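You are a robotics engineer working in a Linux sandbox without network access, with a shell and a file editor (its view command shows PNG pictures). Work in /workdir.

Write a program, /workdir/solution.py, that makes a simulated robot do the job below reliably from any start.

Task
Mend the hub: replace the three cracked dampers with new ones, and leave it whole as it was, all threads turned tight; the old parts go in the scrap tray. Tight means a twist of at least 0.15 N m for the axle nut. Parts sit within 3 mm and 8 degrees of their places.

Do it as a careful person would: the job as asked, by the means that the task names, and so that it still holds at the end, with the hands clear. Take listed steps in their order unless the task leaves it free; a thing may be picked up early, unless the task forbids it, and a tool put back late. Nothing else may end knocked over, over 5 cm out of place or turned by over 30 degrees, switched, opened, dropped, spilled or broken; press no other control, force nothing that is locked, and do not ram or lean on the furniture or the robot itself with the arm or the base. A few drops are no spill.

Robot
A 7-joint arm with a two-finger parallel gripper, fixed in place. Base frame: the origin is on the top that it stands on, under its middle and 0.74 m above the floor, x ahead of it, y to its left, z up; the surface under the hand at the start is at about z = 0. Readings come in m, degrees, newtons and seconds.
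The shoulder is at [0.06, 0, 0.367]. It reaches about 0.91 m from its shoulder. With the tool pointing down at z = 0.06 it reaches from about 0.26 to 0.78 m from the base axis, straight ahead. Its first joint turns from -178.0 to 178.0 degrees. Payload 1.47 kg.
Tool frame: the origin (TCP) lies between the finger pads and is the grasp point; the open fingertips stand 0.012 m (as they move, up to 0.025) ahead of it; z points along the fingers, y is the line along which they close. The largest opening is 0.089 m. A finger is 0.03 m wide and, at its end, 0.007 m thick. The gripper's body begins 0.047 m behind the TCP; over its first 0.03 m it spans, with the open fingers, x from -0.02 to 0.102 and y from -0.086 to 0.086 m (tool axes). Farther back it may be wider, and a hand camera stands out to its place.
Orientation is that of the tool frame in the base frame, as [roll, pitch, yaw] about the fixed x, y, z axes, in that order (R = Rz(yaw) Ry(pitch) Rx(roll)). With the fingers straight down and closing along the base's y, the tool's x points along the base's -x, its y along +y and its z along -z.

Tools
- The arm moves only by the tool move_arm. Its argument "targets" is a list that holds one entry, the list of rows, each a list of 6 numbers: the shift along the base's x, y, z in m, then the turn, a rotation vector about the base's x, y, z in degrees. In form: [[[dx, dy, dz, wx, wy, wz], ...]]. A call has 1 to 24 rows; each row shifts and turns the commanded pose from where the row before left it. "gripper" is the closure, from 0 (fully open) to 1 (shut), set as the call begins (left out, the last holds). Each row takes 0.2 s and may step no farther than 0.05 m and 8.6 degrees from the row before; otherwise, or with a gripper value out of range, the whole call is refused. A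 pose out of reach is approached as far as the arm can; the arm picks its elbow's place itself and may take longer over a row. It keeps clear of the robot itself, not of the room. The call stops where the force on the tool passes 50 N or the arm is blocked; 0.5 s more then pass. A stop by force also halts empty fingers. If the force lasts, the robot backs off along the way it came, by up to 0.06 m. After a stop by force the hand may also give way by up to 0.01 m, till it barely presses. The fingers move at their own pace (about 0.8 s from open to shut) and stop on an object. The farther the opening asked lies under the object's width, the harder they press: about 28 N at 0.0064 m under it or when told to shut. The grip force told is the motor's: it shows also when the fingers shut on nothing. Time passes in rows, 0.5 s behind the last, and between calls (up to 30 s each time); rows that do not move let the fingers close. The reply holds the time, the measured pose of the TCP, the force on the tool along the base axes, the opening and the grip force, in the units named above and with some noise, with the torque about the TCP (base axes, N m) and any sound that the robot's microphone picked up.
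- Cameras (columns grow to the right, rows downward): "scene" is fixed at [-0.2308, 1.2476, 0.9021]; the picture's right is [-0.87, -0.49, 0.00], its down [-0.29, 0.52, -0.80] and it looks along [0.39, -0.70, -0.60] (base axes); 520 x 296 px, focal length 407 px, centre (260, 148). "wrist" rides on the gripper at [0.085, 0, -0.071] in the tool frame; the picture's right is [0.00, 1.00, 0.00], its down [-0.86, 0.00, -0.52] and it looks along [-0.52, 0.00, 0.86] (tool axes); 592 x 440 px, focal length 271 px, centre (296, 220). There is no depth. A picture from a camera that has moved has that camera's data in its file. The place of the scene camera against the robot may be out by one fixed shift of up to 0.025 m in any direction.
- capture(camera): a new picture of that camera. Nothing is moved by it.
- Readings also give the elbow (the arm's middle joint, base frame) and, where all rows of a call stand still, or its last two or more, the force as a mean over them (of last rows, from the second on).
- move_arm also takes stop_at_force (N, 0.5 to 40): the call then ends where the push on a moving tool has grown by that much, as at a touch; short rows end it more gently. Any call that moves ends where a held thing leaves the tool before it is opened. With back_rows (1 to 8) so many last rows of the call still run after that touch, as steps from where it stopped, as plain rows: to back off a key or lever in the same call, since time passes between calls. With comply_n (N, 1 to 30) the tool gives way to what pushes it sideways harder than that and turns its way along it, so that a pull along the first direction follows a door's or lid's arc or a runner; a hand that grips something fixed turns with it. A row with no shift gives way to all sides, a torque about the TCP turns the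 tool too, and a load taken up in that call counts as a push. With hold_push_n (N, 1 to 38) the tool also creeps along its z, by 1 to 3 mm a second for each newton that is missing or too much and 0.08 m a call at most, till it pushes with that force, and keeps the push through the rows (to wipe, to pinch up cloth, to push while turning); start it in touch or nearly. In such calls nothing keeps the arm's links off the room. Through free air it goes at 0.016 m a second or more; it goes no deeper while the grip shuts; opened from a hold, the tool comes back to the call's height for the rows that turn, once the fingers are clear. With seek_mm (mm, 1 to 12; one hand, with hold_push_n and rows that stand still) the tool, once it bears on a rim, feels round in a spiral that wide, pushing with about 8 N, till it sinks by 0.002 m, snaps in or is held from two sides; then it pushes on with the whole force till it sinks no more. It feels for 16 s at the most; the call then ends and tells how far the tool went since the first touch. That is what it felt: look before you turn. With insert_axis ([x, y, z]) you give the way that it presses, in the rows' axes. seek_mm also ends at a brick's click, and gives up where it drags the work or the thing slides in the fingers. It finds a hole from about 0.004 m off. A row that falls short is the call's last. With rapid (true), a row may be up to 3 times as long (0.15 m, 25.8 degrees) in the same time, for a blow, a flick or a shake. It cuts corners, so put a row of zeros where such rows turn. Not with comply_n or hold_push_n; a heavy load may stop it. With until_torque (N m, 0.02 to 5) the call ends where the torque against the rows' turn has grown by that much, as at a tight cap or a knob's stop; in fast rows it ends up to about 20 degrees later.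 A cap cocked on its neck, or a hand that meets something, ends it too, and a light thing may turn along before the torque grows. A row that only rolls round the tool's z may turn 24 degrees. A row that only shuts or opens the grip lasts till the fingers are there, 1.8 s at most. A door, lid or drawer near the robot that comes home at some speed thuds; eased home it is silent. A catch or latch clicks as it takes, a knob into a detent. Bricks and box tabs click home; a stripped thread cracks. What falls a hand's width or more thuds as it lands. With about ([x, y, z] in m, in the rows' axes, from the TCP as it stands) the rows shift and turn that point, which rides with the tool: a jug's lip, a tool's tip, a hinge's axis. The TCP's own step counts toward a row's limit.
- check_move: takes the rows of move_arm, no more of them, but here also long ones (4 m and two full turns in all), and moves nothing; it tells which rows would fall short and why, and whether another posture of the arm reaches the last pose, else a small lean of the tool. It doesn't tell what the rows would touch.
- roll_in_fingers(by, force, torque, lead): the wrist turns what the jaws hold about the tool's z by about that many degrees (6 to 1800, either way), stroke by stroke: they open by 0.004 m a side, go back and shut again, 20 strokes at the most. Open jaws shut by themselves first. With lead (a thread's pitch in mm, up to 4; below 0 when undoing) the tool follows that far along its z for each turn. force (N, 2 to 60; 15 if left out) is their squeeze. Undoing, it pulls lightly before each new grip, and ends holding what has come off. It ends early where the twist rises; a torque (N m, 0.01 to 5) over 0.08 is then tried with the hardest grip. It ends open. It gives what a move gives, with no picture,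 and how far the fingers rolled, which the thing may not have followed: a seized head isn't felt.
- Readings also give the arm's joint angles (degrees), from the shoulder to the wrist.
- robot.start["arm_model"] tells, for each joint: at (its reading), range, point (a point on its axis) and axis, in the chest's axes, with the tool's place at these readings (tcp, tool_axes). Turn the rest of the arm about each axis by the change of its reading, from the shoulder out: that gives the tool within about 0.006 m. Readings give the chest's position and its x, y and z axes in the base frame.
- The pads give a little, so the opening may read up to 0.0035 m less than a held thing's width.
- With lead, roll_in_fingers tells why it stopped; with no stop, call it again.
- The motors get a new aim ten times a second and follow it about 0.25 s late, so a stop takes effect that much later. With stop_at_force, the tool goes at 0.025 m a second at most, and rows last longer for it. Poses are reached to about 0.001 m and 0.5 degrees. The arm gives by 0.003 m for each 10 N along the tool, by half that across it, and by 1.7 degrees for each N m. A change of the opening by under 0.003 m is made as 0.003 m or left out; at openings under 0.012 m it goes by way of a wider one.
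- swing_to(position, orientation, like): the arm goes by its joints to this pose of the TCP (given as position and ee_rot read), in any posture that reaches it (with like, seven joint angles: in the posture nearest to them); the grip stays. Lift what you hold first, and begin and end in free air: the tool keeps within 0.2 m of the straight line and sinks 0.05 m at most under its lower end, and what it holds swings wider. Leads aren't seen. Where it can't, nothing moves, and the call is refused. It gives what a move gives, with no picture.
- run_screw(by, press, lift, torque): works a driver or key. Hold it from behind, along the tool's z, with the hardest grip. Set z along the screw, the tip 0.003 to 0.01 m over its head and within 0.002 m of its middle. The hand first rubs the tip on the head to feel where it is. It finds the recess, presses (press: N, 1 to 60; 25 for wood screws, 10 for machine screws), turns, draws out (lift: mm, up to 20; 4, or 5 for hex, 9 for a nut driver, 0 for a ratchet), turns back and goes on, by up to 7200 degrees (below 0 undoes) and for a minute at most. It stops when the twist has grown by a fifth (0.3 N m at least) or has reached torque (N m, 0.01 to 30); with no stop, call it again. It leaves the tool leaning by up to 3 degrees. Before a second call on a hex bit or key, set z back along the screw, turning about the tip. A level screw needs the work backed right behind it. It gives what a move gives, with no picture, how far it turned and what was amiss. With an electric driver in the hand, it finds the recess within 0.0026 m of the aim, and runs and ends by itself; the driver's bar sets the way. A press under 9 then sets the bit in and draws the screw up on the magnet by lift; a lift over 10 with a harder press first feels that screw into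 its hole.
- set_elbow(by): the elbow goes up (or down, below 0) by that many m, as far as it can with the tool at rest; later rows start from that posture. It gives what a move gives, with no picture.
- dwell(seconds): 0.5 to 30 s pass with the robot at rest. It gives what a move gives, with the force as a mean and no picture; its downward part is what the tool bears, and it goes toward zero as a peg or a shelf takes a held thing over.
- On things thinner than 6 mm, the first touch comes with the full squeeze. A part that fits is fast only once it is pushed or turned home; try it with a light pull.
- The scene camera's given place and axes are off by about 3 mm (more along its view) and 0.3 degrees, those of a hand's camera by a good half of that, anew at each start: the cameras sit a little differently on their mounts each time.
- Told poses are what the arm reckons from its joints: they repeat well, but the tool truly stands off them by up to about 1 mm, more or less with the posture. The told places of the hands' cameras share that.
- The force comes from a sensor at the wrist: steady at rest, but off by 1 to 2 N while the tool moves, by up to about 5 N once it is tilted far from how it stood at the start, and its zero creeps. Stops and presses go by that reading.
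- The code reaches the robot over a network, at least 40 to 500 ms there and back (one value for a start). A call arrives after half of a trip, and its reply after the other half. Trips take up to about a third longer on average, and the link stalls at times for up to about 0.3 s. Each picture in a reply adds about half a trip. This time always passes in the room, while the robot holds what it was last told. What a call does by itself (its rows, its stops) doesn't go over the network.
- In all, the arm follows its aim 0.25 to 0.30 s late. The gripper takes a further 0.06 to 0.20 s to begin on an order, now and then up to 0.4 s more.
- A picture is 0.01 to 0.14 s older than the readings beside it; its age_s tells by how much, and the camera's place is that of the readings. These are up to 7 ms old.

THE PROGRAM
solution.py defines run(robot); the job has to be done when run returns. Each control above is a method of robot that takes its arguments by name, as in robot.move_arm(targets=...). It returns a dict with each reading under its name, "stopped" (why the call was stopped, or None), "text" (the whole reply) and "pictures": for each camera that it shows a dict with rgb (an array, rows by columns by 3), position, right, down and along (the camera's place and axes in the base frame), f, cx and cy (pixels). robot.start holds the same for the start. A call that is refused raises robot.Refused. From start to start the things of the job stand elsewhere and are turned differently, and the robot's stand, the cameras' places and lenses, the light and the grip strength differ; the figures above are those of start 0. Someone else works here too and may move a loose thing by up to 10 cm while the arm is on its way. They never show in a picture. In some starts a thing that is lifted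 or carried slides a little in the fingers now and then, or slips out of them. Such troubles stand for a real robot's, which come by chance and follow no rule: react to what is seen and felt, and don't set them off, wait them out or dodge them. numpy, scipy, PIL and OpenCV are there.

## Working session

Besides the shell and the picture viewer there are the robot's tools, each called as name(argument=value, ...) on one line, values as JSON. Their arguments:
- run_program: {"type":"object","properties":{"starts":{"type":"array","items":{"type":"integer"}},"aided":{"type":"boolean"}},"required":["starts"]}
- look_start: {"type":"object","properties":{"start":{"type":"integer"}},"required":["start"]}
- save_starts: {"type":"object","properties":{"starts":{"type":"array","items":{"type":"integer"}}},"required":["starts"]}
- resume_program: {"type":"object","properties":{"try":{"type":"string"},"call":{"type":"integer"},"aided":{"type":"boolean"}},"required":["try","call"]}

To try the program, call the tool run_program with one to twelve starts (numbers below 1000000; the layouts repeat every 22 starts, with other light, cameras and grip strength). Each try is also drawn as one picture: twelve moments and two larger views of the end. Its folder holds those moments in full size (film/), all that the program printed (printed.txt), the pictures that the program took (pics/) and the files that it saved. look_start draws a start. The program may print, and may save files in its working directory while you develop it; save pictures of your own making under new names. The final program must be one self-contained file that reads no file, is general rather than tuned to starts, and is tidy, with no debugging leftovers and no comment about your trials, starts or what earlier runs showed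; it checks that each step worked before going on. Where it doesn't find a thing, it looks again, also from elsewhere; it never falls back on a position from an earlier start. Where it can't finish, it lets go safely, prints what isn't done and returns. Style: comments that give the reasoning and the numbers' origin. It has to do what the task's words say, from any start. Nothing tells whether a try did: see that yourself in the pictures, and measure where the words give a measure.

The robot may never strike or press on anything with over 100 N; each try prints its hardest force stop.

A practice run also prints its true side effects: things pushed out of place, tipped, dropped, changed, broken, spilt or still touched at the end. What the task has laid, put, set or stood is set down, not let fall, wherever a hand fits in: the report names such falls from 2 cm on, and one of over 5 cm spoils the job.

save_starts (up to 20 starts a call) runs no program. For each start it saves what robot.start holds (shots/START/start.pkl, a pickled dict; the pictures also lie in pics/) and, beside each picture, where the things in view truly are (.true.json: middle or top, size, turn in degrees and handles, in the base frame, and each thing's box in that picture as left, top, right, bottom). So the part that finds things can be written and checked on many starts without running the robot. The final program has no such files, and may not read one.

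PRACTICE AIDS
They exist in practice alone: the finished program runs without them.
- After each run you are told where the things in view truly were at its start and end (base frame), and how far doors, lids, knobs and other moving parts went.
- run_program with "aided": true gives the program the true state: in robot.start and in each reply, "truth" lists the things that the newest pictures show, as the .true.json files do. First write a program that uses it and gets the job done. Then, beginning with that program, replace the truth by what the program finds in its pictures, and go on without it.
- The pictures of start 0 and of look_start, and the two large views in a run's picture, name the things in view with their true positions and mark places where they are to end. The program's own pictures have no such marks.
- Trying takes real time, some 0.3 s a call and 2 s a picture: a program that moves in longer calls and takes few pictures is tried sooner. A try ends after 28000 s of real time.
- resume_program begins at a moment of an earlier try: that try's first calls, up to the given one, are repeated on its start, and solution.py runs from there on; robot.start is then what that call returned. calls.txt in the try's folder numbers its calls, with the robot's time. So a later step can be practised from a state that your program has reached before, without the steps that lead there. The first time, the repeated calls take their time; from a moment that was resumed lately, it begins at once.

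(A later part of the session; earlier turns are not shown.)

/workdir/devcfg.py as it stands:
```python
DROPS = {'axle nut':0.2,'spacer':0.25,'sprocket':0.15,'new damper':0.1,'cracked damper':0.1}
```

```bash
cd /workdir && cat src/60_worker.py
```

```text
# ---------------------------------------------------------------------------------------------
# Taking parts up and setting them down.

PLAY = 0.016  # the jaws come and go this much wider than the part; at a pinch a third of it does
HOVER = 0.06  # from this far back the camera sees a part clear of the fingers
SIGHT = np.array([-0.33, 0, 0.944])  # the line of sight, in the tool's frame, that is best clear of them
FLAT = [0.003, 0.003, 0, 0, 0, 5]  # the slack of a part that lies on something level
LOOSE = [0.004, 0.004, 0.004, 8, 8, 8]  # and of one that may lean
BERTH = 0.018  # what a swing leaves between the hand and anything else
# What the hand leaves on its way in, by choice and at a pinch. From 0 down it may brush the soft
# cloth, and use up the padding round its links: that way ends at any touch.
MARGINS = (0.001, 0.0, -0.004)
SWEEP = (-150, 105)  # the headings between which the raised arm is clear of its mast
TOUCH = 4.0  # N; twice what the force reads wrong by in motion


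def play(margin):
    return PLAY if margin > 0 else PLAY / 3


def awkwardness(tool, side=0):
    """A cost that rises steeply toward the end of the wrist's range, where the camera points at the robot."""
    return 3 * (wrap(tool.yaw - azimuth(tool.p) - side) / 180) ** 4


def lowest_point(tool, opening):
    hand = placed(tool, hand_spheres(round(opening, 3)))
    return (hand[:, 2] - hand[:, 3]).min()


def seating_grasps(kind):
    """Poses of the tool, in the part's frame, with which the part can be put in its place."""
    above = [kind.holds[0][0][0], 0, kind.tips + fingertip(kind.width)]
    return [Pose(above, pointing_down(heading)) for heading in kind.headings]


def other_grasps(kind, pose):
    """Any grasp that leans by under 60 degrees: the tool's pose, the width, and the share of the hold that the pads cover."""
    for middle, axis, width, sides in kind.holds:
        middle, axis = pose @ middle, pose.R @ axis
        patch = np.array([(a, b) for a in np.linspace(-1, 1, 9) for b in np.linspace(-1, 1, 7)]) @ np.array(sides) @ pose.R.T
        if abs(axis[2]) > 0.65:
            continue
        # Up to 20 degrees askew the pads still hold by friction, so the jaws may also close level.
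        closings = [axis, unit(axis * [1, 1, 0])] if 0.2 < abs(axis[2]) < 0.35 else [axis]
        for y in np.vstack([closings, np.negative(closings)]):
            for pitch in range(-50, 51, 10):
                z = turn(y, pitch) @ (y * y[2] - UP) / np.sqrt(1 - y[2] ** 2)
                R = np.c_[np.cross(y, z), y, z]
                for aside in np.arange(-0.012, 0.013, 0.004):
                    for depth in np.arange(0.010, -0.006, -0.002):
                        x, _, ahead = (patch @ R + [aside, 0, -depth]).T
                        share = np.mean((np.abs(x) < 0.014) & (ahead < -0.001)) * abs(y @ axis) ** 8
                        if share > 0.2 and z[2] < -0.5:
                            yield Pose(middle - R @ [aside, 0, fingertip(width) - depth], R), width, share


def releases(kind, grip, width):
    """Ways to set down a part that is held so, best first: a cost, and the tool's pose over a place at the origin.

    A part that is let go within 30 degrees of a rest drops onto it (the spacer tips back up to 54, a damper up to 41).
    """
    found = []
    for pitch in range(-30, 61, 10):
        R = pointing_down(0, pitch)
        fall, regrips = kind.nearest_rest(R @ grip.R)
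        lean = angle_between(fall[2], UP)
        if lean < 6:
            R, lean = fall @ R, 0
        tool = kind.laid(R @ grip.R, np.zeros(3), 0) @ grip.inverse()
        drop = max(0, 0.0015 - lowest_point(tool, width))
        if lean <= 30 and drop < 0.01:
            found.append((10 * regrips + lean / 10 + abs(pitch) / 30 + 500 * drop, tool.shifted(drop * UP)))
    return sorted(found, key=lambda f: f[0])


def pushes(corners, direction):
    """Poses of the tool, each with a cost, that have the shut fingertips just behind a part and under its top."""
    middle, top = corners.mean(0), corners[:, 2].max()
    rear = middle + direction * ((corners - middle) @ direction).min()
    tips = box_corners(*finger_boxes(0)[0])[1::2, :] * [1, 1, 0]
    for lean, side in [(0, 0)] + [(lean, side) for lean in (15, 30) for side in range(0, 360, 45)]:
        for twist in range(-150, 151, 30):
            R = turn(level(side), lean) @ pointing_down(heading_of(direction) + twist)
            front = np.abs(tips @ R.T @ direction).max() + 0.003
            for z in (middle[2], top - 0.004):
                tip = np.append((rear - front * direction)[:2], z)
                yield lean + 1000 * z, Pose(tip - fingertip(0) * R[:, 2], R)


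class Worker:
    """Moves about the room, looks for parts, takes them up and sets them down."""

    def __init__(self, robot):
        self.arm, self.room = Arm(robot), Room()
        self.mount = None  # the camera's true seat, once it is measured
        self.held = self.grip = None  # the part in the jaws, and its pose in the tool's frame
        self.chosen, self.failed = None, []  # the tool's pose that is being tried, and those that went wrong
        self.balked = None  # where the held part could not be set down
        # Swings stay above this height: over the leaflet till that is found, then over all that is loose.
        self.lowest = 0.36

    def is_clear(self, spheres, margin, without):
        spheres = np.c_[spheres[:, :3], np.maximum(spheres[:, 3] + margin, 0)]
        return self.room.clearance(spheres, without, cloth=margin > 0) > 0 and not self.room.meets_wall(spheres)

    def is_free(self, tool, openings, margin, without=None):
        """Whether the arm reaches this pose, and keeps the margin there."""
        hand = np.vstack([hand_spheres(round(opening, 3)) for opening in openings])
        angles = self.arm.chain.solve(tool) if self.is_clear(placed(tool, hand), margin, without) else None
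        return is_plain(angles) and self.is_clear(self.arm.chain.spheres(angles, hand), margin, without)

    def can_enter(self, tool, width, margin=MARGINS[0], without=None):
        """Whether the hand is free at this pose and on its way in."""
        return all(self.is_free(backed_off(tool, back), (width, width + play(margin)), least, without)
                   for back, least in ((0, margin), (HOVER, max(margin, 0)), (HOVER / 3, margin)))

    def choose(self, options, suits):
        """Of (cost, tool pose, width), the cheapest that suits. What has failed twice is left out."""
        for _, tool, width in sorted(options, key=lambda option: option[0]):
            failures = sum(np.linalg.norm(tool.p - old.p) < 0.01 and np.abs(tool.R - old.R).max() < 0.2 for old in self.failed)
            if failures < 2 and suits(tool, width):
                self.chosen = tool
                return tool, width
        return None

    def lifted(self, pose, height, hand, seed=None):
        """The pose lifted to this height and till the hand is clear, and its joint angles.

        If need be it is drawn toward the middle of the arm's reach, 0.4 from the shoulder.
        """
        easier = np.sign(0.4 - span(pose.p, SHOULDER)) * level(azimuth(pose.p))
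        odd = None
        for shift in (0, 0.03, 0.08, 0.15):
            higher = pose.shifted(max(height - pose.p[2], 0) * UP + shift * easier)
            while self.room.clearance(placed(higher, hand), floor=self.lowest) < BERTH + 0.003:
                higher = higher.shifted(0.005 * UP)
            angles = self.arm.chain.solve(higher, seed)
            if is_plain(angles):
                return higher, angles
            if angles is not None and not odd:
                odd = higher, angles
        if not odd:
            raise Mishap('a place is out of reach')
        return odd

    def travel(self, goal, detour=True):
        """Go up, swing across and come down; as low as is clear, so that a part that slips has least far to fall."""
        hand = hand_spheres(round(self.arm.opening, 3))
        if self.held:
            hand = np.vstack([hand, placed(self.grip, np.array(filled(self.held.kind.low, self.held.kind.high, 0.025, 0)))])

        def is_wide(angles):
            """The robot itself keeps its links off its stand, but knows nothing of what it holds."""
            spheres = self.arm.chain.spheres(angles, hand)
            return min(self.room.clearance(spheres, self.room.stand, self.lowest), self.room.clearance(spheres[:len(hand)])) > BERTH

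        refusals = 0
        for height in np.arange(0.09, 0.6, 0.02):
            start, first = self.lifted(self.arm.aim, height, hand, self.arm.joints)
            end, last = self.lifted(goal, height, hand)
            # Each step of the check moves the hand by about 0.02 m.
            count = 2 + int(np.abs((last - first) / [1.5, 1.5, 2, 2, 4, 4, 10]).max())
            # A swing sinks by 0.05 at the most: from 0.5 up, whatever way the robot takes is over all things.
            if height > 0.5 or all(map(is_wide, np.linspace(first, last, count))):
                # Beside its mast the robot cuts the rise short; over the leaflet's top (0.27) it is high enough as it is.
                if np.linalg.norm(start.p - self.arm.aim.p) > 0.001 and self.arm.toward(start) and self.arm.pose.p[2] < 0.3:
                    raise Mishap('the hand was held up on its way')
                if self.arm.swing(end, last):
                    break
                refusals += 1
                if refusals == 2 and detour:
                    # Close to the robot one posture may not lead to the next: go by a plain one, out in the open.
                    toward = np.clip(azimuth(self.arm.aim.p), *SWEEP)
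                    self.travel(Pose(SHOULDER + 0.44 * level(toward) + 0.38 * UP, pointing_down(toward)), False)
                    return self.travel(goal, False)
                if refusals == 8:
                    raise Mishap('the arm finds no way')
        if np.linalg.norm(goal.p - end.p) > 0.001:
            self.arm.glide(goal, 0.03)

    def look(self):
        """A view with the hand blanked out. What it holds is measured first, as it may have slid."""
        view = View(self.arm.picture(), self.mount or Pose())
        blank_out_hand(view, self.arm.opening, 3 if self.mount else 8)
        if self.held:
            self.measure_grip(view)
            blank_out(view, view.tool @ self.grip @ self.held.kind.shape.corners, 3)
        return view

    def measure_grip(self, view):
        """Between flat pads a part can only slide along the tool's x and z and turn about its y."""
        kind, pose, axes = self.held.kind, view.tool @ self.grip, view.tool.R
        shape, middle = kind.held_shape, pose @ kind.middle
        steady = fit(shape, pose, [view], [0.001, 0.0005, 0.0003, 0.3, 1, 2], (4, 3, 2, 1.5), axes)[0]
        turned = [Pose(middle, turn(axes[:, 1], a) @ pose.R) @ Pose(-kind.middle) for a in range(-30, 31, 10)]
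        slid, rating = best_fit(shape, turned, [view], 0.012, [0.003, 0.0005, 0.003, 0.3, 6, 2], axes)
        # One picture tells the distance poorly, so a shift along the line of sight is no sign of a slide.
        aside = np.linalg.norm(np.cross(slid @ kind.middle - steady @ kind.middle, unit(middle - view.camera.p)))
        has_slid = (rating > max(kind.sure, 1.15 * rate(shape, steady, [view]))
                    and (aside > 0.001 or np.linalg.norm(rotation_vector(slid.R @ steady.R.T)) > 6))
        self.grip = view.tool.inverse() @ (slid if has_slid else steady)

    def look_at(self, point, distance, side=0):
        """Look at a point from above, with the camera to one side; the hand leans where it would not reach."""
        toward = azimuth(point)
        for more in (0, 0.06, 0.12, 0.2):
            for lean in (0, 15, 30, 45, 60):
                R = turn(level(toward + 90), -lean) @ pointing_down(toward + side)
                tool = Pose(point - R @ (CAMERA.p + (distance + more) * SIGHT), R)
                if self.is_free(tool, [FULL_OPENING], 0.025):
                    self.travel(tool)
                    return self.look()
        return None

    def overview(self, toward):
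        """Look over the bench from high up, as close to the robot (so off the walls) as the mast lets the arm come."""
        toward = np.clip(toward, *SWEEP)
        self.travel(Pose(SHOULDER + 0.44 * level(toward) + 0.5 * UP, pointing_down(toward, 35)))
        return self.look()

    def without_known(self, kind, views):
        """The views with the parts of this kind blanked out whose places are known."""
        views = [copy.deepcopy(view) for view in views if view]
        for part in self.room.parts():
            if part.kind is kind:
                for view in views:
                    blank_out(view, part.pose @ kind.shape.corners, 1)
        return views

    def sightings(self, kind, views):
        """Places on the bench where a part of this kind may be, each with how doubtful it is (0 to 1)."""
        for view in self.without_known(kind, views):
            if kind is SPROCKET:
                seen = [(pose @ kind.middle, 1) for z in (0, 0.03, 0.06) for pose in find_bolt_circle(view, z)[:1]]
            else:
                seen = [(self.room.sighted(view.camera.p, place, kind.middle[2]), share)
                        for place, share in blobs(view, kind.colour, kind.middle[2], kind.areas)]
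            yield from ((place, 1 - share) for place, share in seen if place is not None)

    def find(self, part, views=()):
        """Look for a part: in these views, round where it was last, then over the whole bench.

        A clear find ends the search; without one it goes on to the end, and the likeliest counts.
        """
        kind = part.kind
        guess = np.append(part.middle[:2], self.room.floor(part.middle))
        passed, finds = [other.middle for other in self.room.parts()], []

        def is_at(place, spread=0.0):
            rating, pose = self.examine(kind, place, spread)
            if rating > kind.sure:
                finds.append((rating - 0.05 * part.doubts_at(pose @ kind.middle), pose))
            return any(rating > kind.sure + 0.1 for rating, _ in finds)

        def is_in(views, most_doubt):
            seen = sorted(self.sightings(kind, views), key=lambda s: span(s[0], guess) + 0.5 * s[1])
            for place, _ in [s for s in seen if s[1] <= most_doubt or span(s[0], guess) < 0.08][:12]:
                if all(span(place, other) > 0.015 for other in passed):
                    passed.append(place)
                    if is_at(place):
                        return True
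            return False

        # Against the hub a part may make no patch of its own: there it is combed out by its edges.
        if not (is_in(views, 0.5) or any(is_in([self.look_at(guess, 0.33, side)], 0.5) for side in (0, 90))
                or is_at(guess, 0.08) or is_in([self.overview(azimuth(guess) + side) for side in (0, -35, 35)], 1.0) or finds):
            raise Mishap(f'the {kind.name} is not to be found')
        part.pose, part.known, part.fitted = max(finds, key=lambda find: find[0])[1], True, False

    def examine(self, kind, centre, spread):
        """Look round a place from two sides, which gives height and lean too. Gives the best rating and pose."""
        views = self.without_known(kind, [self.look_at(centre, 0.2 + spread / 2, side) for side in (-60, 60)])
        options = []
        for place in square(centre, spread, 0.04) if views else []:
            place[2] = self.room.floor(place) + kind.middle[2]
            pose, _ = best_fit(kind.shape, kind.attitudes(place), views, 0.02, LOOSE, rise=0.03, blur=2)
            # What seems to lie inside another part or on the leaflet is a piece of that.
            if any(thing.gaps(pose @ [kind.middle])[0] < 0 for thing in self.room.parts() + [self.room.leaflet]):
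                continue
            # Top and bottom look much alike unless the height is held. It is likeliest that a part
            # lies flat and right way up, so the other ways have to fit better by some hundredths.
            for face in (pose, kind.turned_over(pose)):
                for start, slack, odds in ((self.settled(kind, face), FLAT, 1), (face, LOOSE, 0.9)):
                    option = fit(kind.shape, start, views, slack)[0]
                    options.append((rate(kind.shape, option, views) * (odds - 0.05 * (option.tilt > 120)), option))
        return max(options, key=lambda option: option[0], default=(0, None))

    def settled(self, kind, pose):
        """Where a part comes to rest from this pose."""
        middle = pose @ kind.middle
        pose = kind.laid(kind.nearest_rest(pose.R)[0] @ pose.R, middle, self.room.floor(middle))
        return kind.turned_over(pose) if kind.two_sided and pose.tilt > 120 else pose

    def confirm(self, part):
        """Look whether a loose part is still where it is thought to be, and correct its place."""
        pose, rating = best_fit(part.kind.shape, [part.pose], [self.look()], 0.008, FLAT)
        if rating > part.kind.sure:
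            part.pose = pose
        # One that was found again where it could not be made out before merely shows badly from here.
        elif not part.doubts_at(part.middle):
            part.doubt()
            self.chosen = None
            raise Mishap(f'the {part.kind.name} is not where it was')

    def choose_grasp(self, part, side, goal):
        """A grasp that can seat the part if there is one, else the one that brings it nearest to upright.

        Gives the tool's pose in the part's frame, the width that is held, and the opening to come with.
        """
        kind = part.kind

        @functools.lru_cache
        def others():
            return [(cost + angle_between(tool.R[:, 2], -UP) / 30 + 2 * (1 - share) + awkwardness(tool), tool, width)
                    for tool, width, share in other_grasps(kind, part.pose) if lowest_point(tool, width) > 0.001
                    for cost, _ in releases(kind, tool.inverse() @ part.pose, width)[:1]]

        # Over a pocket the camera sees best from outside, which is where a grasp with its x along the part's puts it.
        seating = [(awkwardness(part.pose @ grasp, side) + (awkwardness(goal @ grasp) if goal else 0)
                    + 0.5 * (kind is NEW_DAMPER and abs(grasp.yaw) > 90), part.pose @ grasp, kind.width)
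                   for grasp in seating_grasps(kind)]
        for margin in MARGINS:
            suits = functools.partial(self.can_enter, margin=margin, without=part)
            choice = self.choose(seating, suits) or (kind is not SPROCKET and self.choose(others(), suits))
            if choice:
                return part.pose.inverse() @ choice[0], choice[1], choice[1] + play(margin)
        part.doubt()
        self.push_out(part)
        raise Mishap(f'the fingers cannot get at the {kind.name}')

    def push_out(self, part):
        """Push a part that is hemmed in to where it has more room."""
        corners = part.pose @ part.kind.shape.corners
        bottom = corners[:, 2].min()

        def gap(way, height):
            return self.room.gaps(corners * [1, 1, 0] + way + (bottom + height) * UP, part).min()

        def is_open(way):
            """Whether the part keeps off its neighbours, and on what bears it."""
            return (all(gap(share * way, 0.01) > min(gap(0, 0.01), 0) - 0.003 for share in (0.2, 0.4, 0.7, 1))
                    and self.room.floor(part.middle + way) > bottom - 0.012)

        ways = filter(is_open, (length * level(heading) for length in (0.02, 0.04, 0.06) for heading in range(0, 360, 15)))
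        for way in sorted(ways, key=lambda way: 0.1 * np.linalg.norm(way) - min(gap(way, 0.018), 0.04))[:20]:
            def suits(tool, width):
                return all(self.is_clear(placed(tool.shifted(share * way), hand_spheres(width)), MARGINS[-1], part)
                           for share in (0, 1, 0.5, 0.25, 0.75)) and self.can_enter(tool, width, MARGINS[-1], part)

            choice = self.choose([(cost, tool, 0) for cost, tool in pushes(corners, unit(way))], suits)
            if choice:
                self.travel(backed_off(choice[0], HOVER))
                self.arm.shut()
                self.arm.toward(choice[0], 0.004, stop_at_force=TOUCH)
                if np.linalg.norm(choice[0].p - self.arm.pose.p) < 0.005:
                    self.arm.step(way, pace=0.003, stop_at_force=2 * TOUCH)
                    part.pose = part.pose.shifted(way)
                return

    def pinch(self, part, side=0, goal=None):
        """Shut the jaws on a part, by choice with the camera this far round from pointing outward, here and at its goal."""
        grasp, width, opening = self.choose_grasp(part, side, goal)
        self.travel(backed_off(part.pose @ grasp, HOVER))
        self.arm.open(opening)
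        if not part.fitted:
            self.confirm(part)
        tool = part.pose @ grasp
        # The hand is in line with the part before the fingers get to it.
        if not self.arm.toward(backed_off(tool, 0.035), 0.005, stop_at_force=TOUCH):
            self.arm.toward(tool, 0.004, stop_at_force=TOUCH)
        # The pads give by up to 0.0035; the nut is 0.006 wider over its flange.
        if np.linalg.norm(tool.p - self.arm.pose.p) > 0.003 or not -0.004 < self.arm.shut() - width < 0.007:
            part.doubt()
            raise Mishap(f'the jaws missed the {part.kind.name}')

    def lift(self, part, height):
        """Lift the part in the jaws slowly, till its bottom is at this height."""
        grip = self.arm.pose.inverse() @ part.pose
        self.held, self.grip = part, grip.shifted([0, -(grip @ part.kind.middle)[1], 0])
        part.known, part.fitted, part.fallen, part.doubts = False, False, False, []
        self.chosen = self.balked = None
        self.arm.glide(self.arm.aim.shifted((height - part.kind.bottom(part.pose)) * UP), 0.012)
        self.look()

    def held_bottom(self):
        return self.held.kind.bottom(self.arm.pose @ self.grip)

    def let_go(self):
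        """Open the jaws and draw back; gives the part, at the pose that it was let go in."""
        part, self.held = self.held, None
        part.pose = self.arm.pose @ self.grip
        self.arm.open(self.arm.opening + PLAY)
        self.arm.glide(backed_off(self.arm.aim, HOVER), 0.015)
        return part

    def set_down(self, places):
        """Set the held part down at the best of (cost, place)."""
        kind, width = self.held.kind, self.arm.width

        def suits(tool, width):
            """The part, raised off its floor, keeps 0.006 from its neighbours; and once upright it can be taken for seating."""
            if self.room.gaps(tool @ self.grip @ kind.shape.corners + 0.008 * UP).min() < 0.006 or not self.can_enter(tool, width):
                return False
            pose = self.settled(kind, tool @ self.grip)
            return kind is OLD_DAMPER or pose.tilt > 10 or any(
                self.can_enter(pose @ grasp, kind.width) for grasp in seating_grasps(kind))

        places = [(cost, place) for cost, place in places if self.balked is None or span(place, self.balked) > 0.04]
        options = [(cost + 10 * dearness + abs(side) / 300, Pose.upright(place, azimuth(place) + side) @ tool, width)
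                   for cost, tool in releases(kind, self.grip, width)[:4]
                   for dearness, place in places[:60] for side in range(-150, 151, 15)]
        choice = self.choose(options, suits)
        if not choice:
            raise Mishap(f'there is no room for the {kind.name}')
        tool = choice[0]
        self.travel(tool.shifted(HOVER * UP))
        self.look()
        place = tool @ self.grip @ kind.middle
        if not self.arm.toward(tool.shifted(0.012 * UP), 0.005, stop_at_force=TOUCH):
            self.arm.toward(tool.shifted(-0.012 * UP), 0.002, stop_at_force=TOUCH)
        # An early touch at a second place too means that the part hangs lower than thought: it is down.
        if self.held_bottom() > self.room.floor(place) + 0.012 and self.balked is None:
            self.balked = place
            raise Mishap(f'something is in the way of the {kind.name}')
        self.chosen = None
        part = self.let_go()
        part.pose, part.known = self.settled(kind, part.pose), True
        self.confirm(part)

    def recover(self):
        """After a mishap: keep hold of a part that is still in the jaws, else open them and draw back."""
        if self.chosen:
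            self.failed.append(self.chosen)
        self.chosen, self.arm.width = None, 0.0
        if self.held and not self.arm.shut():
            self.held.pose, self.held.fallen = self.arm.pose @ self.grip, True
            self.held = None
        if not self.held:
            if self.arm.reply['finger_force'] > 2:
                self.arm.open(self.arm.opening + PLAY)
            if self.arm.pose.p[2] < 0.2:
                self.arm.toward(backed_off(self.arm.aim, 0.03), 0.015)
```

```bash
cd /workdir && cat src/70_job.py; cat dev.py
```

```text
# ---------------------------------------------------------------------------------------------
# The job.

LEAD = 0.00125  # the axle's thread rises this much in a turn
# The nut is turned in strokes from one side of the wrist's range to the other, by whole flats.
STROKE = 240
# Parts have about 0.0008 of room in their places: feeling round in steps of 0.0011 cannot miss.
NUDGES = 0.0011 * np.array(sorted(((x, y, 0) for x in range(-3, 4) for y in range(-1, 2)),
                                  key=lambda n: n[0] ** 2 + 1.5 * n[1] ** 2)[:15])


class HubJob(Worker):
    def __init__(self, robot):
        super().__init__(robot)
        self.hub, self.tray, self.board = (
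            self.room.add(Thing(blocks, Pose(), False)) for blocks in (HUB_BLOCKS, TRAY_BLOCKS, BOARD_BLOCKS))
        self.nut, self.spacer, self.sprocket, *dampers = (
            self.room.add(Part(kind)) for kind in [NUT, SPACER, SPROCKET] + 3 * [OLD_DAMPER] + 3 * [NEW_DAMPER])
        self.cracked, self.spares = dampers[:3], dampers[3:]
        self.overviews = []
        # Where each part belongs, in the hub's frame.
        self.homes = {part: Pose(z * UP) for part, z in
                      ((self.nut, NUT_SEAT), (self.spacer, SPACER_SEAT), (self.sprocket, SPROCKET_SEAT))}
        for k, pair in enumerate(zip(self.cracked, self.spares)):
            self.homes.update(dict.fromkeys(pair, Pose.upright(POCKET_RADIUS * level(120 * k) + POCKET_FLOOR * UP, 120 * k)))

    def steps(self):
        """The spares are found before the hub is opened, so that it is not left open for want of them."""
        def each(verb, action, parts):
            return [(verb.format(part.kind.name), functools.partial(action, part)) for part in parts]

        stack = [self.nut, self.spacer, self.sprocket]
        return ([('find the things', self.survey), ('measure the hub', self.measure_hub)]
                + each('find a {}', self.find_spare, self.spares)
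                + each('take the {} off', self.put_aside, stack)
                + [('find the pockets', self.find_pockets)]
                + each('put a {} in the tray', self.scrap, self.cracked)
                + each('fit a {}', self.fit_part, self.spares)
                + each('put the {} back', self.fit_part, stack[:0:-1])
                + [('screw the axle nut on tight', self.screw_on), ('check the tray', self.check_scrap)])

    def home(self, part):
        return self.hub.pose @ self.homes[part]

    # -- Finding

    def survey(self):
        """Find the hub by its ring of bolts, and round it the tray, the board and the leaflet."""
        start = azimuth(self.arm.pose.p)
        sides = iter((0, 30, -30, 60, -60, 90, -90, 15, -15))
        while not self.hub.known:
            side = next(sides, None)
            if side is None:
                raise Mishap('the hub is not to be found')
            view = self.overview(start + side)
            self.overviews.append(view)
            for pose in find_bolt_circle(view, SPROCKET_SEAT)[:1]:
                self.hub.pose, rating, _ = fit(CLOSED_HUB, pose.shifted(-SPROCKET_SEAT * UP), [view], FLAT)
                self.hub.known = rating > 0.4
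        hub, shift = self.hub.pose.p, 3 * len(self.overviews) % 11
        self.overviews += [self.overview(azimuth(hub) + side + shift) for side in (-40, -5, 30)]
        self.room.map_bench(self.overviews)
        for thing, finder in ((self.tray, find_tray), (self.board, find_board), (self.room.leaflet, find_leaflet)):
            thing.pose, score = finder(self.overviews, hub, 0.45)
            thing.known = score > 1.0
        if not (self.tray.known and self.board.known and self.room.leaflet.known):
            raise Mishap('the tray, the board or the leaflet is not to be found')
        self.lowest = 0.045

    def measure_hub(self):
        """Views from all round and from two heights agree only with the camera's true seat, so they give that too."""
        views, centre = [], self.hub.pose.p
        for height, side in ((0.30, 0), (0.17, -90), (0.17, 0), (0.17, 90)):
            self.travel(Pose(centre + height * UP, pointing_down(azimuth(centre) + side)))
            views.append(self.look())
        pose, rating, mount = fit(CLOSED_HUB, self.hub.pose, views, [0.005, 0.005, 0, 0, 0, 3], (10, 8, 6, 4, 3, 2, 1.5),
                                  mount_slack=[0.002, 0.002, 0.003, 0.2, 0.2, 0.2])
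        if rating < 0.5:
            raise Mishap('the hub does not look as it should')
        self.hub.pose, self.mount = pose, mount
        for part in (self.spacer, self.sprocket):
            part.pose, part.known, part.fitted = self.home(part), True, True
        if not self.is_fitted(self.nut, views):
            raise Mishap('the axle nut is not to be seen')

    def is_fitted(self, part, views):
        """Whether the views show the part in its place (the nut: anywhere on the thread)."""
        kind, home = part.kind, self.home(part)
        poses = [home]
        if part is self.nut:
            poses = [home @ Pose.upright(z * UP, yaw) for z in (0, 0.004, 0.008, 0.013) for yaw in range(-30, 30, 10)]
        pose, rating = best_fit(kind.fitted_shape, poses, views, 0.001, [0.0005, 0.0005, 0.002, 0, 0, 3])
        is_down = part is self.nut or pose.p[2] < home.p[2] + 0.003
        part.known = part.fitted = rating > kind.sure and span(pose.p, home.p) < 0.003 and is_down
        if part.fitted:
            part.pose = Pose([*home.p[:2], max(pose.p[2], home.p[2])], pose.R) if part is self.nut else home
        return part.fitted

    def hub_views(self):
        return [view for view in (self.look_at(self.hub.pose.p + 0.08 * UP, 0.19, side) for side in (-60, 60)) if view]

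    def locate_part(self, part):
        """Make sure that a part's place is known. One that was lost over the hub may have dropped into its place."""
        if part.known or part is self.held:
            return
        if span(part.pose.p, self.hub.pose.p) < 0.08:
            self.is_fitted(part, self.hub_views())
            # Steel on steel, the spacer is hard to tell from the bearing under it: the jaws feel for it.
            if part is self.spacer and part.known:
                with contextlib.suppress(Mishap):
                    self.pinch(part)
                self.recover()
        if not part.known:
            self.find(part)

    def find_spare(self, part):
        part.pose = self.board.pose
        self.find(part, self.overviews)

    def find_pockets(self):
        """The pockets lie under every other bolt of the sprocket: the cracked dampers show which."""
        views = self.hub_views()

        def rating(hub):
            return sum(rate(OLD_DAMPER.fitted_shape, hub @ self.homes[part], views) for part in self.cracked)

        other = self.hub.pose @ Pose.upright((0, 0, 0), 60)
        if rating(other) > rating(self.hub.pose):
            self.hub.pose, self.homes[self.sprocket] = other, Pose.upright(SPROCKET_SEAT * UP, -60)
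        for part in self.cracked:
            part.pose = self.home(part)
        if not any([self.is_fitted(part, views) for part in self.cracked]):
            raise Mishap('the cracked dampers are not to be seen')

    # -- Taking apart

    def take(self, part):
        """Have the part in hand, clear of the hub."""
        if part is self.held:
            return
        on_axle = span(part.pose.p, self.hub.pose.p) < 0.005
        if part is self.nut and part.fitted:
            self.pinch(part, -STROKE / 2)
            self.unscrew()
        else:
            self.pinch(part, goal=self.home(part) if part.kind in (NEW_DAMPER, SPROCKET) else None)
        self.lift(part, AXLE_TOP + 0.01 if on_axle else part.kind.bottom(part.pose) + 0.035)

    def park(self, shunned=()):
        """Set the held part down on the bare bench, by choice well off these things."""
        radius = np.abs(self.held.kind.high[:2]).max()
        self.set_down(self.room.free_places(radius, self.hub.pose.p, [thing.pose.p for thing in shunned]))

    def put_aside(self, part):
        self.locate_part(part)
        if part is self.held or self.hub.gaps(part.middle[None])[0] < 0.04 + part.kind.high[0]:
            self.take(part)
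            # It stays there for long, so it leaves the hand room at the hub and at the other loose parts.
            self.park([self.hub] + [other for other in self.room.parts() if not other.fitted])

    def in_tray(self, part):
        x, y, z = self.tray.pose.inverse() @ part.middle
        return part.known and abs(x) < 0.09 and abs(y) < 0.07 and z < TRAY_RIM

    def locate_tray(self):
        """The tray is loose, and may have been moved with all that is in it. Gives the view of it."""
        before = self.tray.pose
        view = self.look_at(before.p, 0.3) or self.overview(azimuth(before.p))
        pose, score = find_tray([view], before.p, 0.15)
        pose = Pose.upright(pose.p, before.yaw + wrap(pose.yaw - before.yaw, 180))
        if score > 1.0:
            for part in filter(self.in_tray, self.homes):
                part.pose = pose @ before.inverse() @ part.pose
            self.tray.pose = pose
        return view

    def scrap(self, part):
        if self.held is None or self.balked is not None:
            self.locate_tray()
        self.locate_part(part)
        if self.in_tray(part) and part.may_stay:
            return
        self.take(part)
        # The tray's ends are filled first, which leaves most room for the fingers.
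        spots = [(abs(y) / 2 - abs(x), self.tray.pose @ [x, y, TRAY_FLOOR])
                 for x in np.linspace(-0.06, 0.06, 9) for y in np.linspace(-0.04, 0.04, 5)]
        self.set_down(spots)
        if not self.in_tray(part):
            raise Mishap('a cracked damper is not in the tray')

    # -- Putting together

    def can_seat(self):
        """Whether the held part sits about as in a seating grasp, so that the fingers will clear the hub."""
        tool, wanted = self.grip.inverse(), seating_grasps(self.held.kind)[0]
        facing = any(abs(wrap(tool.yaw - heading)) < 15 for heading in self.held.kind.headings)
        return (facing and angle_between(tool.R[:, 2], -UP) < 12 and span(tool.p, wanted.p) < 0.01
                and -0.004 < tool.p[2] - wanted.p[2] < 0.008 and abs(self.arm.width - self.held.kind.width) < 0.004)

    def take_for_seating(self, part):
        """A part that lies badly or far off is first set down nearer and more upright; twice is enough for any."""
        for _ in range(4):
            self.take(part)
            if self.can_seat():
                return
            self.park()
        raise Mishap(f'the {part.kind.name} will not come upright')

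    def seat(self, goal, entry, depth):
        """Lower the held part till its bottom is at `depth` or under; at the height `entry` it goes in or meets a rim."""
        def tool(height, nudge=(0, 0, 0), yaw=0):
            pose = Pose([*goal.p[:2], height], turn(UP, yaw) @ goal.R) @ self.grip.inverse()
            return pose.shifted(pose.R @ nudge)

        def goes_down(height, *offsets):
            self.arm.toward(tool(height + 0.005, *offsets), 0.004, stop_at_force=TOUCH + 4)
            self.arm.toward(tool(goal.p[2] - 0.006, *offsets), 0.002, stop_at_force=TOUCH)
            return self.held_bottom() < depth

        part = self.held
        self.travel(tool(entry + 0.015))
        self.look()
        if not self.can_seat():
            raise Mishap(f'the {part.kind.name} has slid in the fingers')
        for nudge in NUDGES:
            if goes_down(entry, nudge):
                return
            if part is self.sprocket and self.held_bottom() < DAMPER_TOP + 0.003:
                # It is on the axle, but its lugs have missed the dampers' slots. It looks the
                # same when turned by 60 degrees, so after a fall it may be out by that much.
                other = -60 * np.sign(wrap(self.arm.pose.yaw - azimuth(goal.p)))
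                for yaw in np.add.outer([0, 2.5, -2.5], [other, 0]).ravel():
                    self.arm.toward(self.arm.aim.shifted((DAMPER_TOP + 0.005 - self.held_bottom()) * UP), 0.004)
                    if goes_down(DAMPER_TOP, nudge, yaw):
                        return
                break
        # Set down and taken anew, the part sits in the fingers as it should.
        self.park()
        raise Mishap(f'the {part.kind.name} does not go in')

    def round_goal(self, part, side):
        """The place of a part that fits at any yaw, turned so that the camera comes to this side."""
        centre = self.home(part).p
        return Pose.upright(centre, azimuth(centre) + side - self.grip.inverse().yaw)

    def fit_part(self, part):
        self.locate_part(part)
        if part.fitted and part.may_stay:
            return
        self.take_for_seating(part)
        goal = self.round_goal(part, 0) if part is self.spacer else self.home(part)
        self.seat(goal, HUB_TOP if part in self.spares else AXLE_TOP, goal.p[2] + 0.0025)
        self.let_go()
        if not self.is_fitted(part, [self.look()]):
            raise Mishap(f'the {part.kind.name} does not sit as it should')

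    # -- The nut

    def turn_nut(self, degrees, pace, **options):
        """Turn the nut (anticlockwise from above), following its thread. Tells whether the turn was stopped."""
        grip = self.arm.pose.inverse() @ self.nut.pose
        stopped = self.arm.step(LEAD * degrees / 360 * UP, degrees * UP, turn_pace=pace, rapid=True, **options)
        self.nut.pose = self.arm.pose @ grip
        return stopped

    def regrip_nut(self, side):
        """Open, turn by whole flats till the camera is at this side, and shut again."""
        back = 60 * round((side - wrap(self.arm.pose.yaw - azimuth(self.arm.pose.p))) / 60)
        self.arm.open(NUT.width + PLAY)
        self.arm.step(rotation=back * UP, turn_pace=24)
        if abs(self.arm.shut() - NUT.width) > 0.004:
            self.nut.known = False
            raise Mishap('the jaws missed the axle nut')

    def nut_holds(self):
        """Pull by 0.003: the arm gives that much for 10 N, and a free nut weighs next to nothing."""
        before = self.arm.load()
        self.arm.step(0.003 * UP)
        holds = before - self.arm.load() > 3
        self.arm.step(-0.003 * UP)
        return holds

    def unscrew(self):
        """Ends with the nut free in the jaws. The thread holds it for about 0.008 of the axle."""
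        for stroke in range(14):
            if stroke:
                self.regrip_nut(-STROKE / 2)
                self.turn_nut(STROKE, 24)
            else:
                self.turn_nut(24, 4)
                self.turn_nut(STROKE - 24, 24)
            if self.nut.pose.p[2] > NUT_SEAT + 0.005 and not self.nut_holds():
                return
        self.nut.known = False
        raise Mishap('the axle nut does not come off')

    def screw_on(self):
        nut = self.nut
        self.locate_part(nut)
        if not nut.fitted:
            self.take_for_seating(nut)
            self.seat(self.round_goal(nut, STROKE / 2), AXLE_TOP, AXLE_TOP - 0.006)
            # Let go and taken anew, the nut is on the tool's axis.
            self.let_go()
            if not self.is_fitted(nut, self.hub_views()):
                raise Mishap('the axle nut is not on the axle')
        self.pinch(nut, STROKE / 2)
        self.arm.step(-0.001 * UP)
        for stroke in range(16):
            if stroke:
                self.regrip_nut(STROKE / 2)
            flats = self.arm.opening
            stopped = self.turn_nut(-STROKE, 12, until_torque=0.2)
            if (stopped or self.arm.opening > flats + 0.001) and self.tighten(flats):
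                break
        else:
            nut.known = False
            raise Mishap('the axle nut does not tighten')
        self.arm.open(NUT.width + PLAY)
        self.arm.glide(backed_off(self.arm.aim, HOVER), 0.015)
        if not self.is_fitted(nut, self.hub_views()):
            raise Mishap('the axle nut is not to be seen')
        # A nut that binds in the upper half of its way is cocked on the thread.
        if nut.pose.p[2] > NUT_SEAT + 0.0035:
            self.put_aside(nut)
            raise Mishap('the axle nut binds before it is down')

    def tighten(self, flats):
        """Turn on in small steps till the nut's corners pry the jaws apart, which takes about 0.3 N m."""
        twists = []
        while len(twists) < 3 or (len(twists) < 8 and self.arm.opening < flats + 0.0007):
            self.turn_nut(-2.5, 2.5)
            twists.append(self.arm.reply['moment'][2])
        # One reading is good to 0.07 N m, the mean of three to 0.04: the 0.15 that is asked is then sure.
        return np.mean(twists[-3:]) > 0.23

    def check_scrap(self):
        view = self.locate_tray()
        for part in self.cracked:
            if part.known:
                part.pose, rating = best_fit(part.kind.shape, [part.pose], [view], 0.008, FLAT)
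                part.known = rating > part.kind.sure
        for part in self.cracked:
            if not self.in_tray(part):
                self.scrap(part)

    # -- The whole

    def persist(self, step):
        """Try a step till it works, 15 times at the most. Gives what went wrong last, or None."""
        trouble = None
        for _ in range(15):
            try:
                if trouble:
                    self.recover()
                step()
                return None
            except (Mishap, self.arm.robot.Refused) as mishap:
                trouble = mishap
        return trouble

    def stand_back(self):
        """Set down what is still held, and lift the hand clear."""
        if self.persist(lambda: self.held and self.park()) and self.held:
            self.arm.step(-self.held_bottom() * UP, pace=0.004, stop_at_force=TOUCH)
            self.let_go()
        self.arm.toward(self.lifted(self.arm.aim, 0.25, hand_spheres(FULL_OPENING), self.arm.joints)[0])


def run(robot):
    job = HubJob(robot)
    steps = job.steps()
    for i, (_, step) in enumerate(steps):
        trouble = job.persist(step)
        if trouble:
            print(f'Stopped, as {trouble}. Not done:', '; '.join(name for name, _ in steps[i:]))
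            job.persist(job.recover)
            break
    else:
        print('The hub is mended.')
    job.persist(job.stand_back)


# ===================================== development harness =====================================
import pickle, os, sys, traceback
EXTRA = PREP = None
DROPS = None       # {kind name: chance per carry}
RESUME = None      # path of a state file
STOP_AFTER = None  # index of the last step
exec(open('/workdir/devcfg.py').read()) if os.path.exists('/workdir/devcfg.py') else None
T0 = time.time()
LOG = open('log.txt', 'w', buffering=1)
D = dict(n=0, t=0, depth=0, truth=[], pics=0, job=None, notes=[])
def log(*a): print('%6.1f %4d' % (D['t'], D['n']), '  ' * D['depth'], *a, file=LOG)
def fp(p): return '(%.1f %.1f %.1f | y%.1f t%.1f)' % (*(p.p * 1000), p.yaw, p.tilt)
def fg(p): return '(%.2f %.2f %.2f | %s)' % (*(p.p * 1000), rotation_vector(p.R @ np.diag([1., -1, -1]) @ turn(UP, -round(heading_of((p.R @ np.diag([1., -1, -1]))[:, 0]) / 15) * 15)).round(1))
NAMES = {'spacer': 'spacer collar', 'sprocket': 'rear sprocket'}
def truth_of(kind, pose):
    mid = pose @ kind.middle
    c = [t for t in D['truth'] if t['name'] == NAMES.get(kind.name, kind.name) and 'centre' in t]
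    if not c: return ''
    t = min(c, key=lambda t: np.linalg.norm(t['centre'] - mid))
    return 'TRUTH d=%s yaw %s tilt %s' % (((mid - t['centre']) * 1000).round(1), t['yaw'], t['tilt'])
RNG = np.random.default_rng()
def dropping(robot, name, kw):
    job = D['job']
    if not (DROPS and job and job.held and job.arm.width and name in ('swing_to', 'move_arm') and 'gripper' not in kw): return None
    if D.get('carried') is not job.held:
        D['carried'] = job.held
        D['countdown'] = RNG.choice([0, 1, 2, 2, 2, 2, 3, 4, 5]) if RNG.random() < DROPS.get(job.held.kind.name, 0) else -1
    D['countdown'] -= 1
    if D['countdown'] != -1 or (name == 'move_arm' and job.held.kind is SPROCKET and job.held.kind.bottom(job.arm.pose @ job.grip) < 0.02): return None
    u = RNG.uniform(0.1, 1); D['carried'] = None
    if name == 'swing_to':
        pose = job.arm.chain.forward(job.arm.joints + u * (np.array(kw['like']) - job.arm.joints))[0]
        robot.swing_to(position=pose.p.tolist(), orientation=Rotation.from_matrix(pose.R).as_euler('xyz', degrees=True).tolist(), like=(job.arm.joints + u * (np.array(kw['like']) - job.arm.joints)).tolist())
        d = np.array(kw['position']) - pose.p; d = d / max(np.linalg.norm(d), 0.08) * 0.02
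        rows = [[*d[:2].round(4).tolist(), 0, 0, 0, 0]] * 3
    else:
        rows = kw['targets'][0]
        robot.move_arm(**{**kw, 'targets': [rows[:max(1, int(u * len(rows)))]]}); rows = [[0] * 6]
    r0 = robot.move_arm(targets=[rows], gripper=max(0, 1 - (job.arm.opening + 0.004) / FULL_OPENING))
    r = robot.move_arm(targets=[[[0] * 6]], gripper=1.0); D['n'] += 2; r['stopped'] = 'injected'
    D['notes'].append('DROP %s z%.0f r%.0f' % (job.held.kind.name, 1000 * job.held.kind.bottom(Pose(r0['position'], job.arm.pose.R) @ job.grip), 1000 * span(r0['position'], job.hub.pose.p))); log('!!!!', D['notes'][-1])
    return r
class Spy:
    def __init__(s, robot): s._r = robot; s.start = robot.start; s.Refused = robot.Refused
    def __getattr__(s, name):
        f = getattr(s._r, name)
        def call(**kw):
            try: r = dropping(s._r, name, kw) or f(**kw)
            except s._r.Refused as e:
                log('REFUSED', name, str(e)[:30], *[np.round(v, 2 if k == 'position' else 0) for k, v in kw.items() if k != 'targets']); D['notes'].append('#%d REF' % D['n']); raise
            D['n'] += 1
            if 'truth' in r: D['truth'] = r['truth']
            if name == 'capture':
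                job = D['job']; D['pics'] += 1
                pic = dict(r['pictures']['wrist']); pic.pop('rgb')
                pickle.dump(dict(pic=pic, truth=r.get('truth'), opening=job.arm.opening, n=D['n'], mount=job.mount and (job.mount.p, job.mount.R),
                                 held=job.held and job.held.kind.name, grip=job.held and (job.grip.p, job.grip.R)), open('v%04d.pkl' % D['n'], 'wb'))
                log('capture')
            else:
                D['t'] = r['t']
                extra = [l for l in r['text'].split('\n') if not l.startswith(('t:', 'position', 'ee_rot', 'force', 'mean force', 'moment', 'grip_w', 'finger_f', 'joint angles', 'elbow', 'chest', 'joints allow', 'stops so far'))]
                arg = {k: round(v, 2) for k, v in kw.items() if k not in ('targets', 'position', 'orientation', 'like')}
                if 'targets' in kw:
                    rows = np.array(kw['targets'][0]); arg['d'] = '%dx %s %s' % (len(rows), (rows.sum(0)[:3] * 1000).round(1), rows.sum(0)[3:].round(1))
                if 'like' in kw: arg['dq'] = int(np.abs(np.array(kw['like']) - r['joint angles']).max()); arg['q'] = np.round(r['joint angles']).astype(int).tolist()
                D['line'] = ('.', name, ' '.join('%s=%s' % x for x in arg.items()), '->', (np.array(r['position']) * 1000).round(1), 'F', r.get('mean force', r['force']), 'Mz', r['moment'][2], 'w', r['grip_width'], 'ff', r['finger_force'], ' '.join(extra).replace('the force on the tool changed by as much', 'TOUCH')[:150])
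            return r
        return call
_note = Arm.note
def note(self, reply, aim):
    try: _note(self, reply, aim)
    finally:
        line = D.pop('line', None)
        if line: log(*line[:5], 'e', ((self.pose.p - self.aim.p) * 1000).round(1), *line[5:])
Arm.note = note
def traced(cls, name, after=None):
    f = getattr(cls, name)
    def g(self, *a, **k):
        log(name, *[x.kind.name for x in a if isinstance(x, Part)], *[np.round(x, 3) for x in a if isinstance(x, (np.ndarray, float, int))])
        D['depth'] += 1
        try:
            r = f(self, *a, **k)
            if after: log('=', after(self, r, *a))
            return r
        except Mishap as e:
            if not getattr(e, 'logged', 0):
                log('MISHAP', e); e.logged = 1; D['notes'].append('%.0fs #%d %s: %s' % (D['t'], D['n'], name, e))
            if sum('not to be found' in n for n in D['notes']) > 2: raise RuntimeError('lost for good')
            if len(D['notes']) > 4 and len({n.split(': ')[-1] for n in D['notes'][-5:]}) == 1 and 'get at' not in str(e) or time.time() - T0 > 2400: raise RuntimeError('stuck')
            raise
        finally: D['depth'] -= 1
    setattr(cls, name, g)
_best_fit, _fit = best_fit, fit
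def best_fit(shape, poses, views, *a, **k):
    r = _best_fit(shape, poses, views, *a, **k); (r[1] > 0.25 or 'blur' not in k) and log('  best_fit', fp(r[0]), 'rating %.2f' % r[1]); return r
def _wrap_finder(f):
    def g(*a):
        r = f(*a); log(f.__name__, fp(r[0]), 'score %.2f' % r[1]); return r
    return g
find_tray, find_board, find_leaflet = map(_wrap_finder, (find_tray, find_board, find_leaflet))
_part = lambda s, r, part, *a: '%s %s %s' % (r if r is not None else '', fp(part.pose), truth_of(part.kind, part.pose))
for _n in ('confirm', 'find'): traced(Worker, _n, _part)
traced(Worker, 'examine', lambda s, r, kind, *a: 'rating %.2f %s %s' % (r[0], r[1] and fp(r[1]), r[1] and truth_of(kind, r[1])))
traced(HubJob, 'is_fitted', _part)
traced(Worker, 'measure_grip', lambda s, r, v: '%s rate %.2f %s' % (fg(s.grip), rate(s.held.kind.held_shape, v.tool @ s.grip, [v]), truth_of(s.held.kind, v.tool @ s.grip)))
traced(Worker, 'choose_grasp', lambda s, r, *a: '%s w %.3f open %.3f' % (fp(r[0]), r[1], r[2]))
traced(HubJob, 'measure_hub', lambda s, r: '%s mount %s %s' % (fp(s.hub.pose), (s.mount.p * 1000).round(1), rotation_vector(s.mount.R).round(2)))
traced(HubJob, 'seat', lambda s, r, goal, *a: 'above goal %.1f' % ((s.held_bottom() - goal.p[2]) * 1000))
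traced(Worker, 'held_bottom', lambda s, r: '%.1f' % (r * 1000))
traced(Worker, 'let_go', lambda s, r: D.update(carried=None) or '')
for _n in ('push_out', 'pinch', 'lift', 'set_down', 'recover'): traced(Worker, _n)
for _n in ('survey', 'find_pockets', 'put_aside', 'scrap', 'fit_part', 'screw_on', 'check_scrap', 'locate_tray', 'locate_part', 'unscrew', 'take_for_seating'): traced(HubJob, _n)
for _n in ('nut_holds', 'tighten', 'can_seat'): traced(HubJob, _n, lambda s, r, *a: r)
def _things(job): return [(t.pose.p, t.pose.R, t.known, getattr(t, 'fitted', None)) for t in job.room.things]
def save_state(job, i):
    st = dict(v2=1, i=i, n=D['n'], things=_things(job), mount=job.mount and (job.mount.p, job.mount.R), lowest=job.lowest, bare=np.packbits(job.room.bare),
              to_cloth=job.room.to_cloth.astype('f2'), to_edge=job.room.to_edge.astype('f2'), start={k: v for k, v in D['start'].items() if k != 'pictures'},
              aim=(job.arm.aim.p, job.arm.aim.R), homes=[(h.p, h.R) for h in job.homes.values()], reply={k: v for k, v in job.arm.reply.items() if k != 'pictures'})
    import gzip; pickle.dump(st, gzip.open('state%02d.pk' % i, 'wb'))
def load_state(job, st):
    if 'v2' not in st: st['things'].insert(1, st['things'].pop(4))
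    for t, (p, R, known, fitted) in zip(job.room.things, st['things']):
        t.pose, t.known = Pose(p, R), known
        if fitted is not None: t.fitted = fitted
    job.mount = st['mount'] and Pose(*st['mount']); job.lowest = st['lowest']; room = job.room
    room.bare = np.unpackbits(st['bare'])[:room.bare.size].reshape(room.bare.shape) > 0
    room.to_cloth, room.to_edge = st['to_cloth'].astype(float), st['to_edge'].astype(float)
    for k, h in zip(list(job.homes), st['homes']): job.homes[k] = Pose(*h)
    job.arm.note(st['reply'], Pose(*st['aim']))
def run(robot):
    spy = Spy(robot); first = 0
    if RESUME:
        import gzip; st = pickle.load(gzip.open(RESUME)); spy.start = st['start']; D['n'] = st['n']; first = st['i']
    D['start'] = spy.start
    job = D['job'] = HubJob(spy)
    if RESUME:
        load_state(job, st)
        if 'joint angles' in robot.start: job.arm.note(robot.start, None)
        if PREP: PREP(job)
    steps = job.steps()
    try:
        if EXTRA: EXTRA(job); return
        for i, (name, step) in enumerate(steps):
            if i < first: continue
            if STOP_AFTER is not None and i > STOP_AFTER: break
            save_state(job, i); log('#### STEP', i, name)
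            trouble = job.persist(step)
            if trouble:
                print('STOPPED at step', i, name, ':', trouble); job.persist(job.recover); break
        else: print('MENDED')
        save_state(job, 99)
        job.persist(job.stand_back)
    except Exception:
        log(traceback.format_exc()); print(traceback.format_exc()[-900:])
    print('; '.join(n for i, n in enumerate(D['notes']) if not (i and 'slipped' in n and 'DROP' in D['notes'][i - 1]) and not (i and n.split(' ', 2)[-1] == D['notes'][i - 1].split(' ', 2)[-1]))[:500])
```

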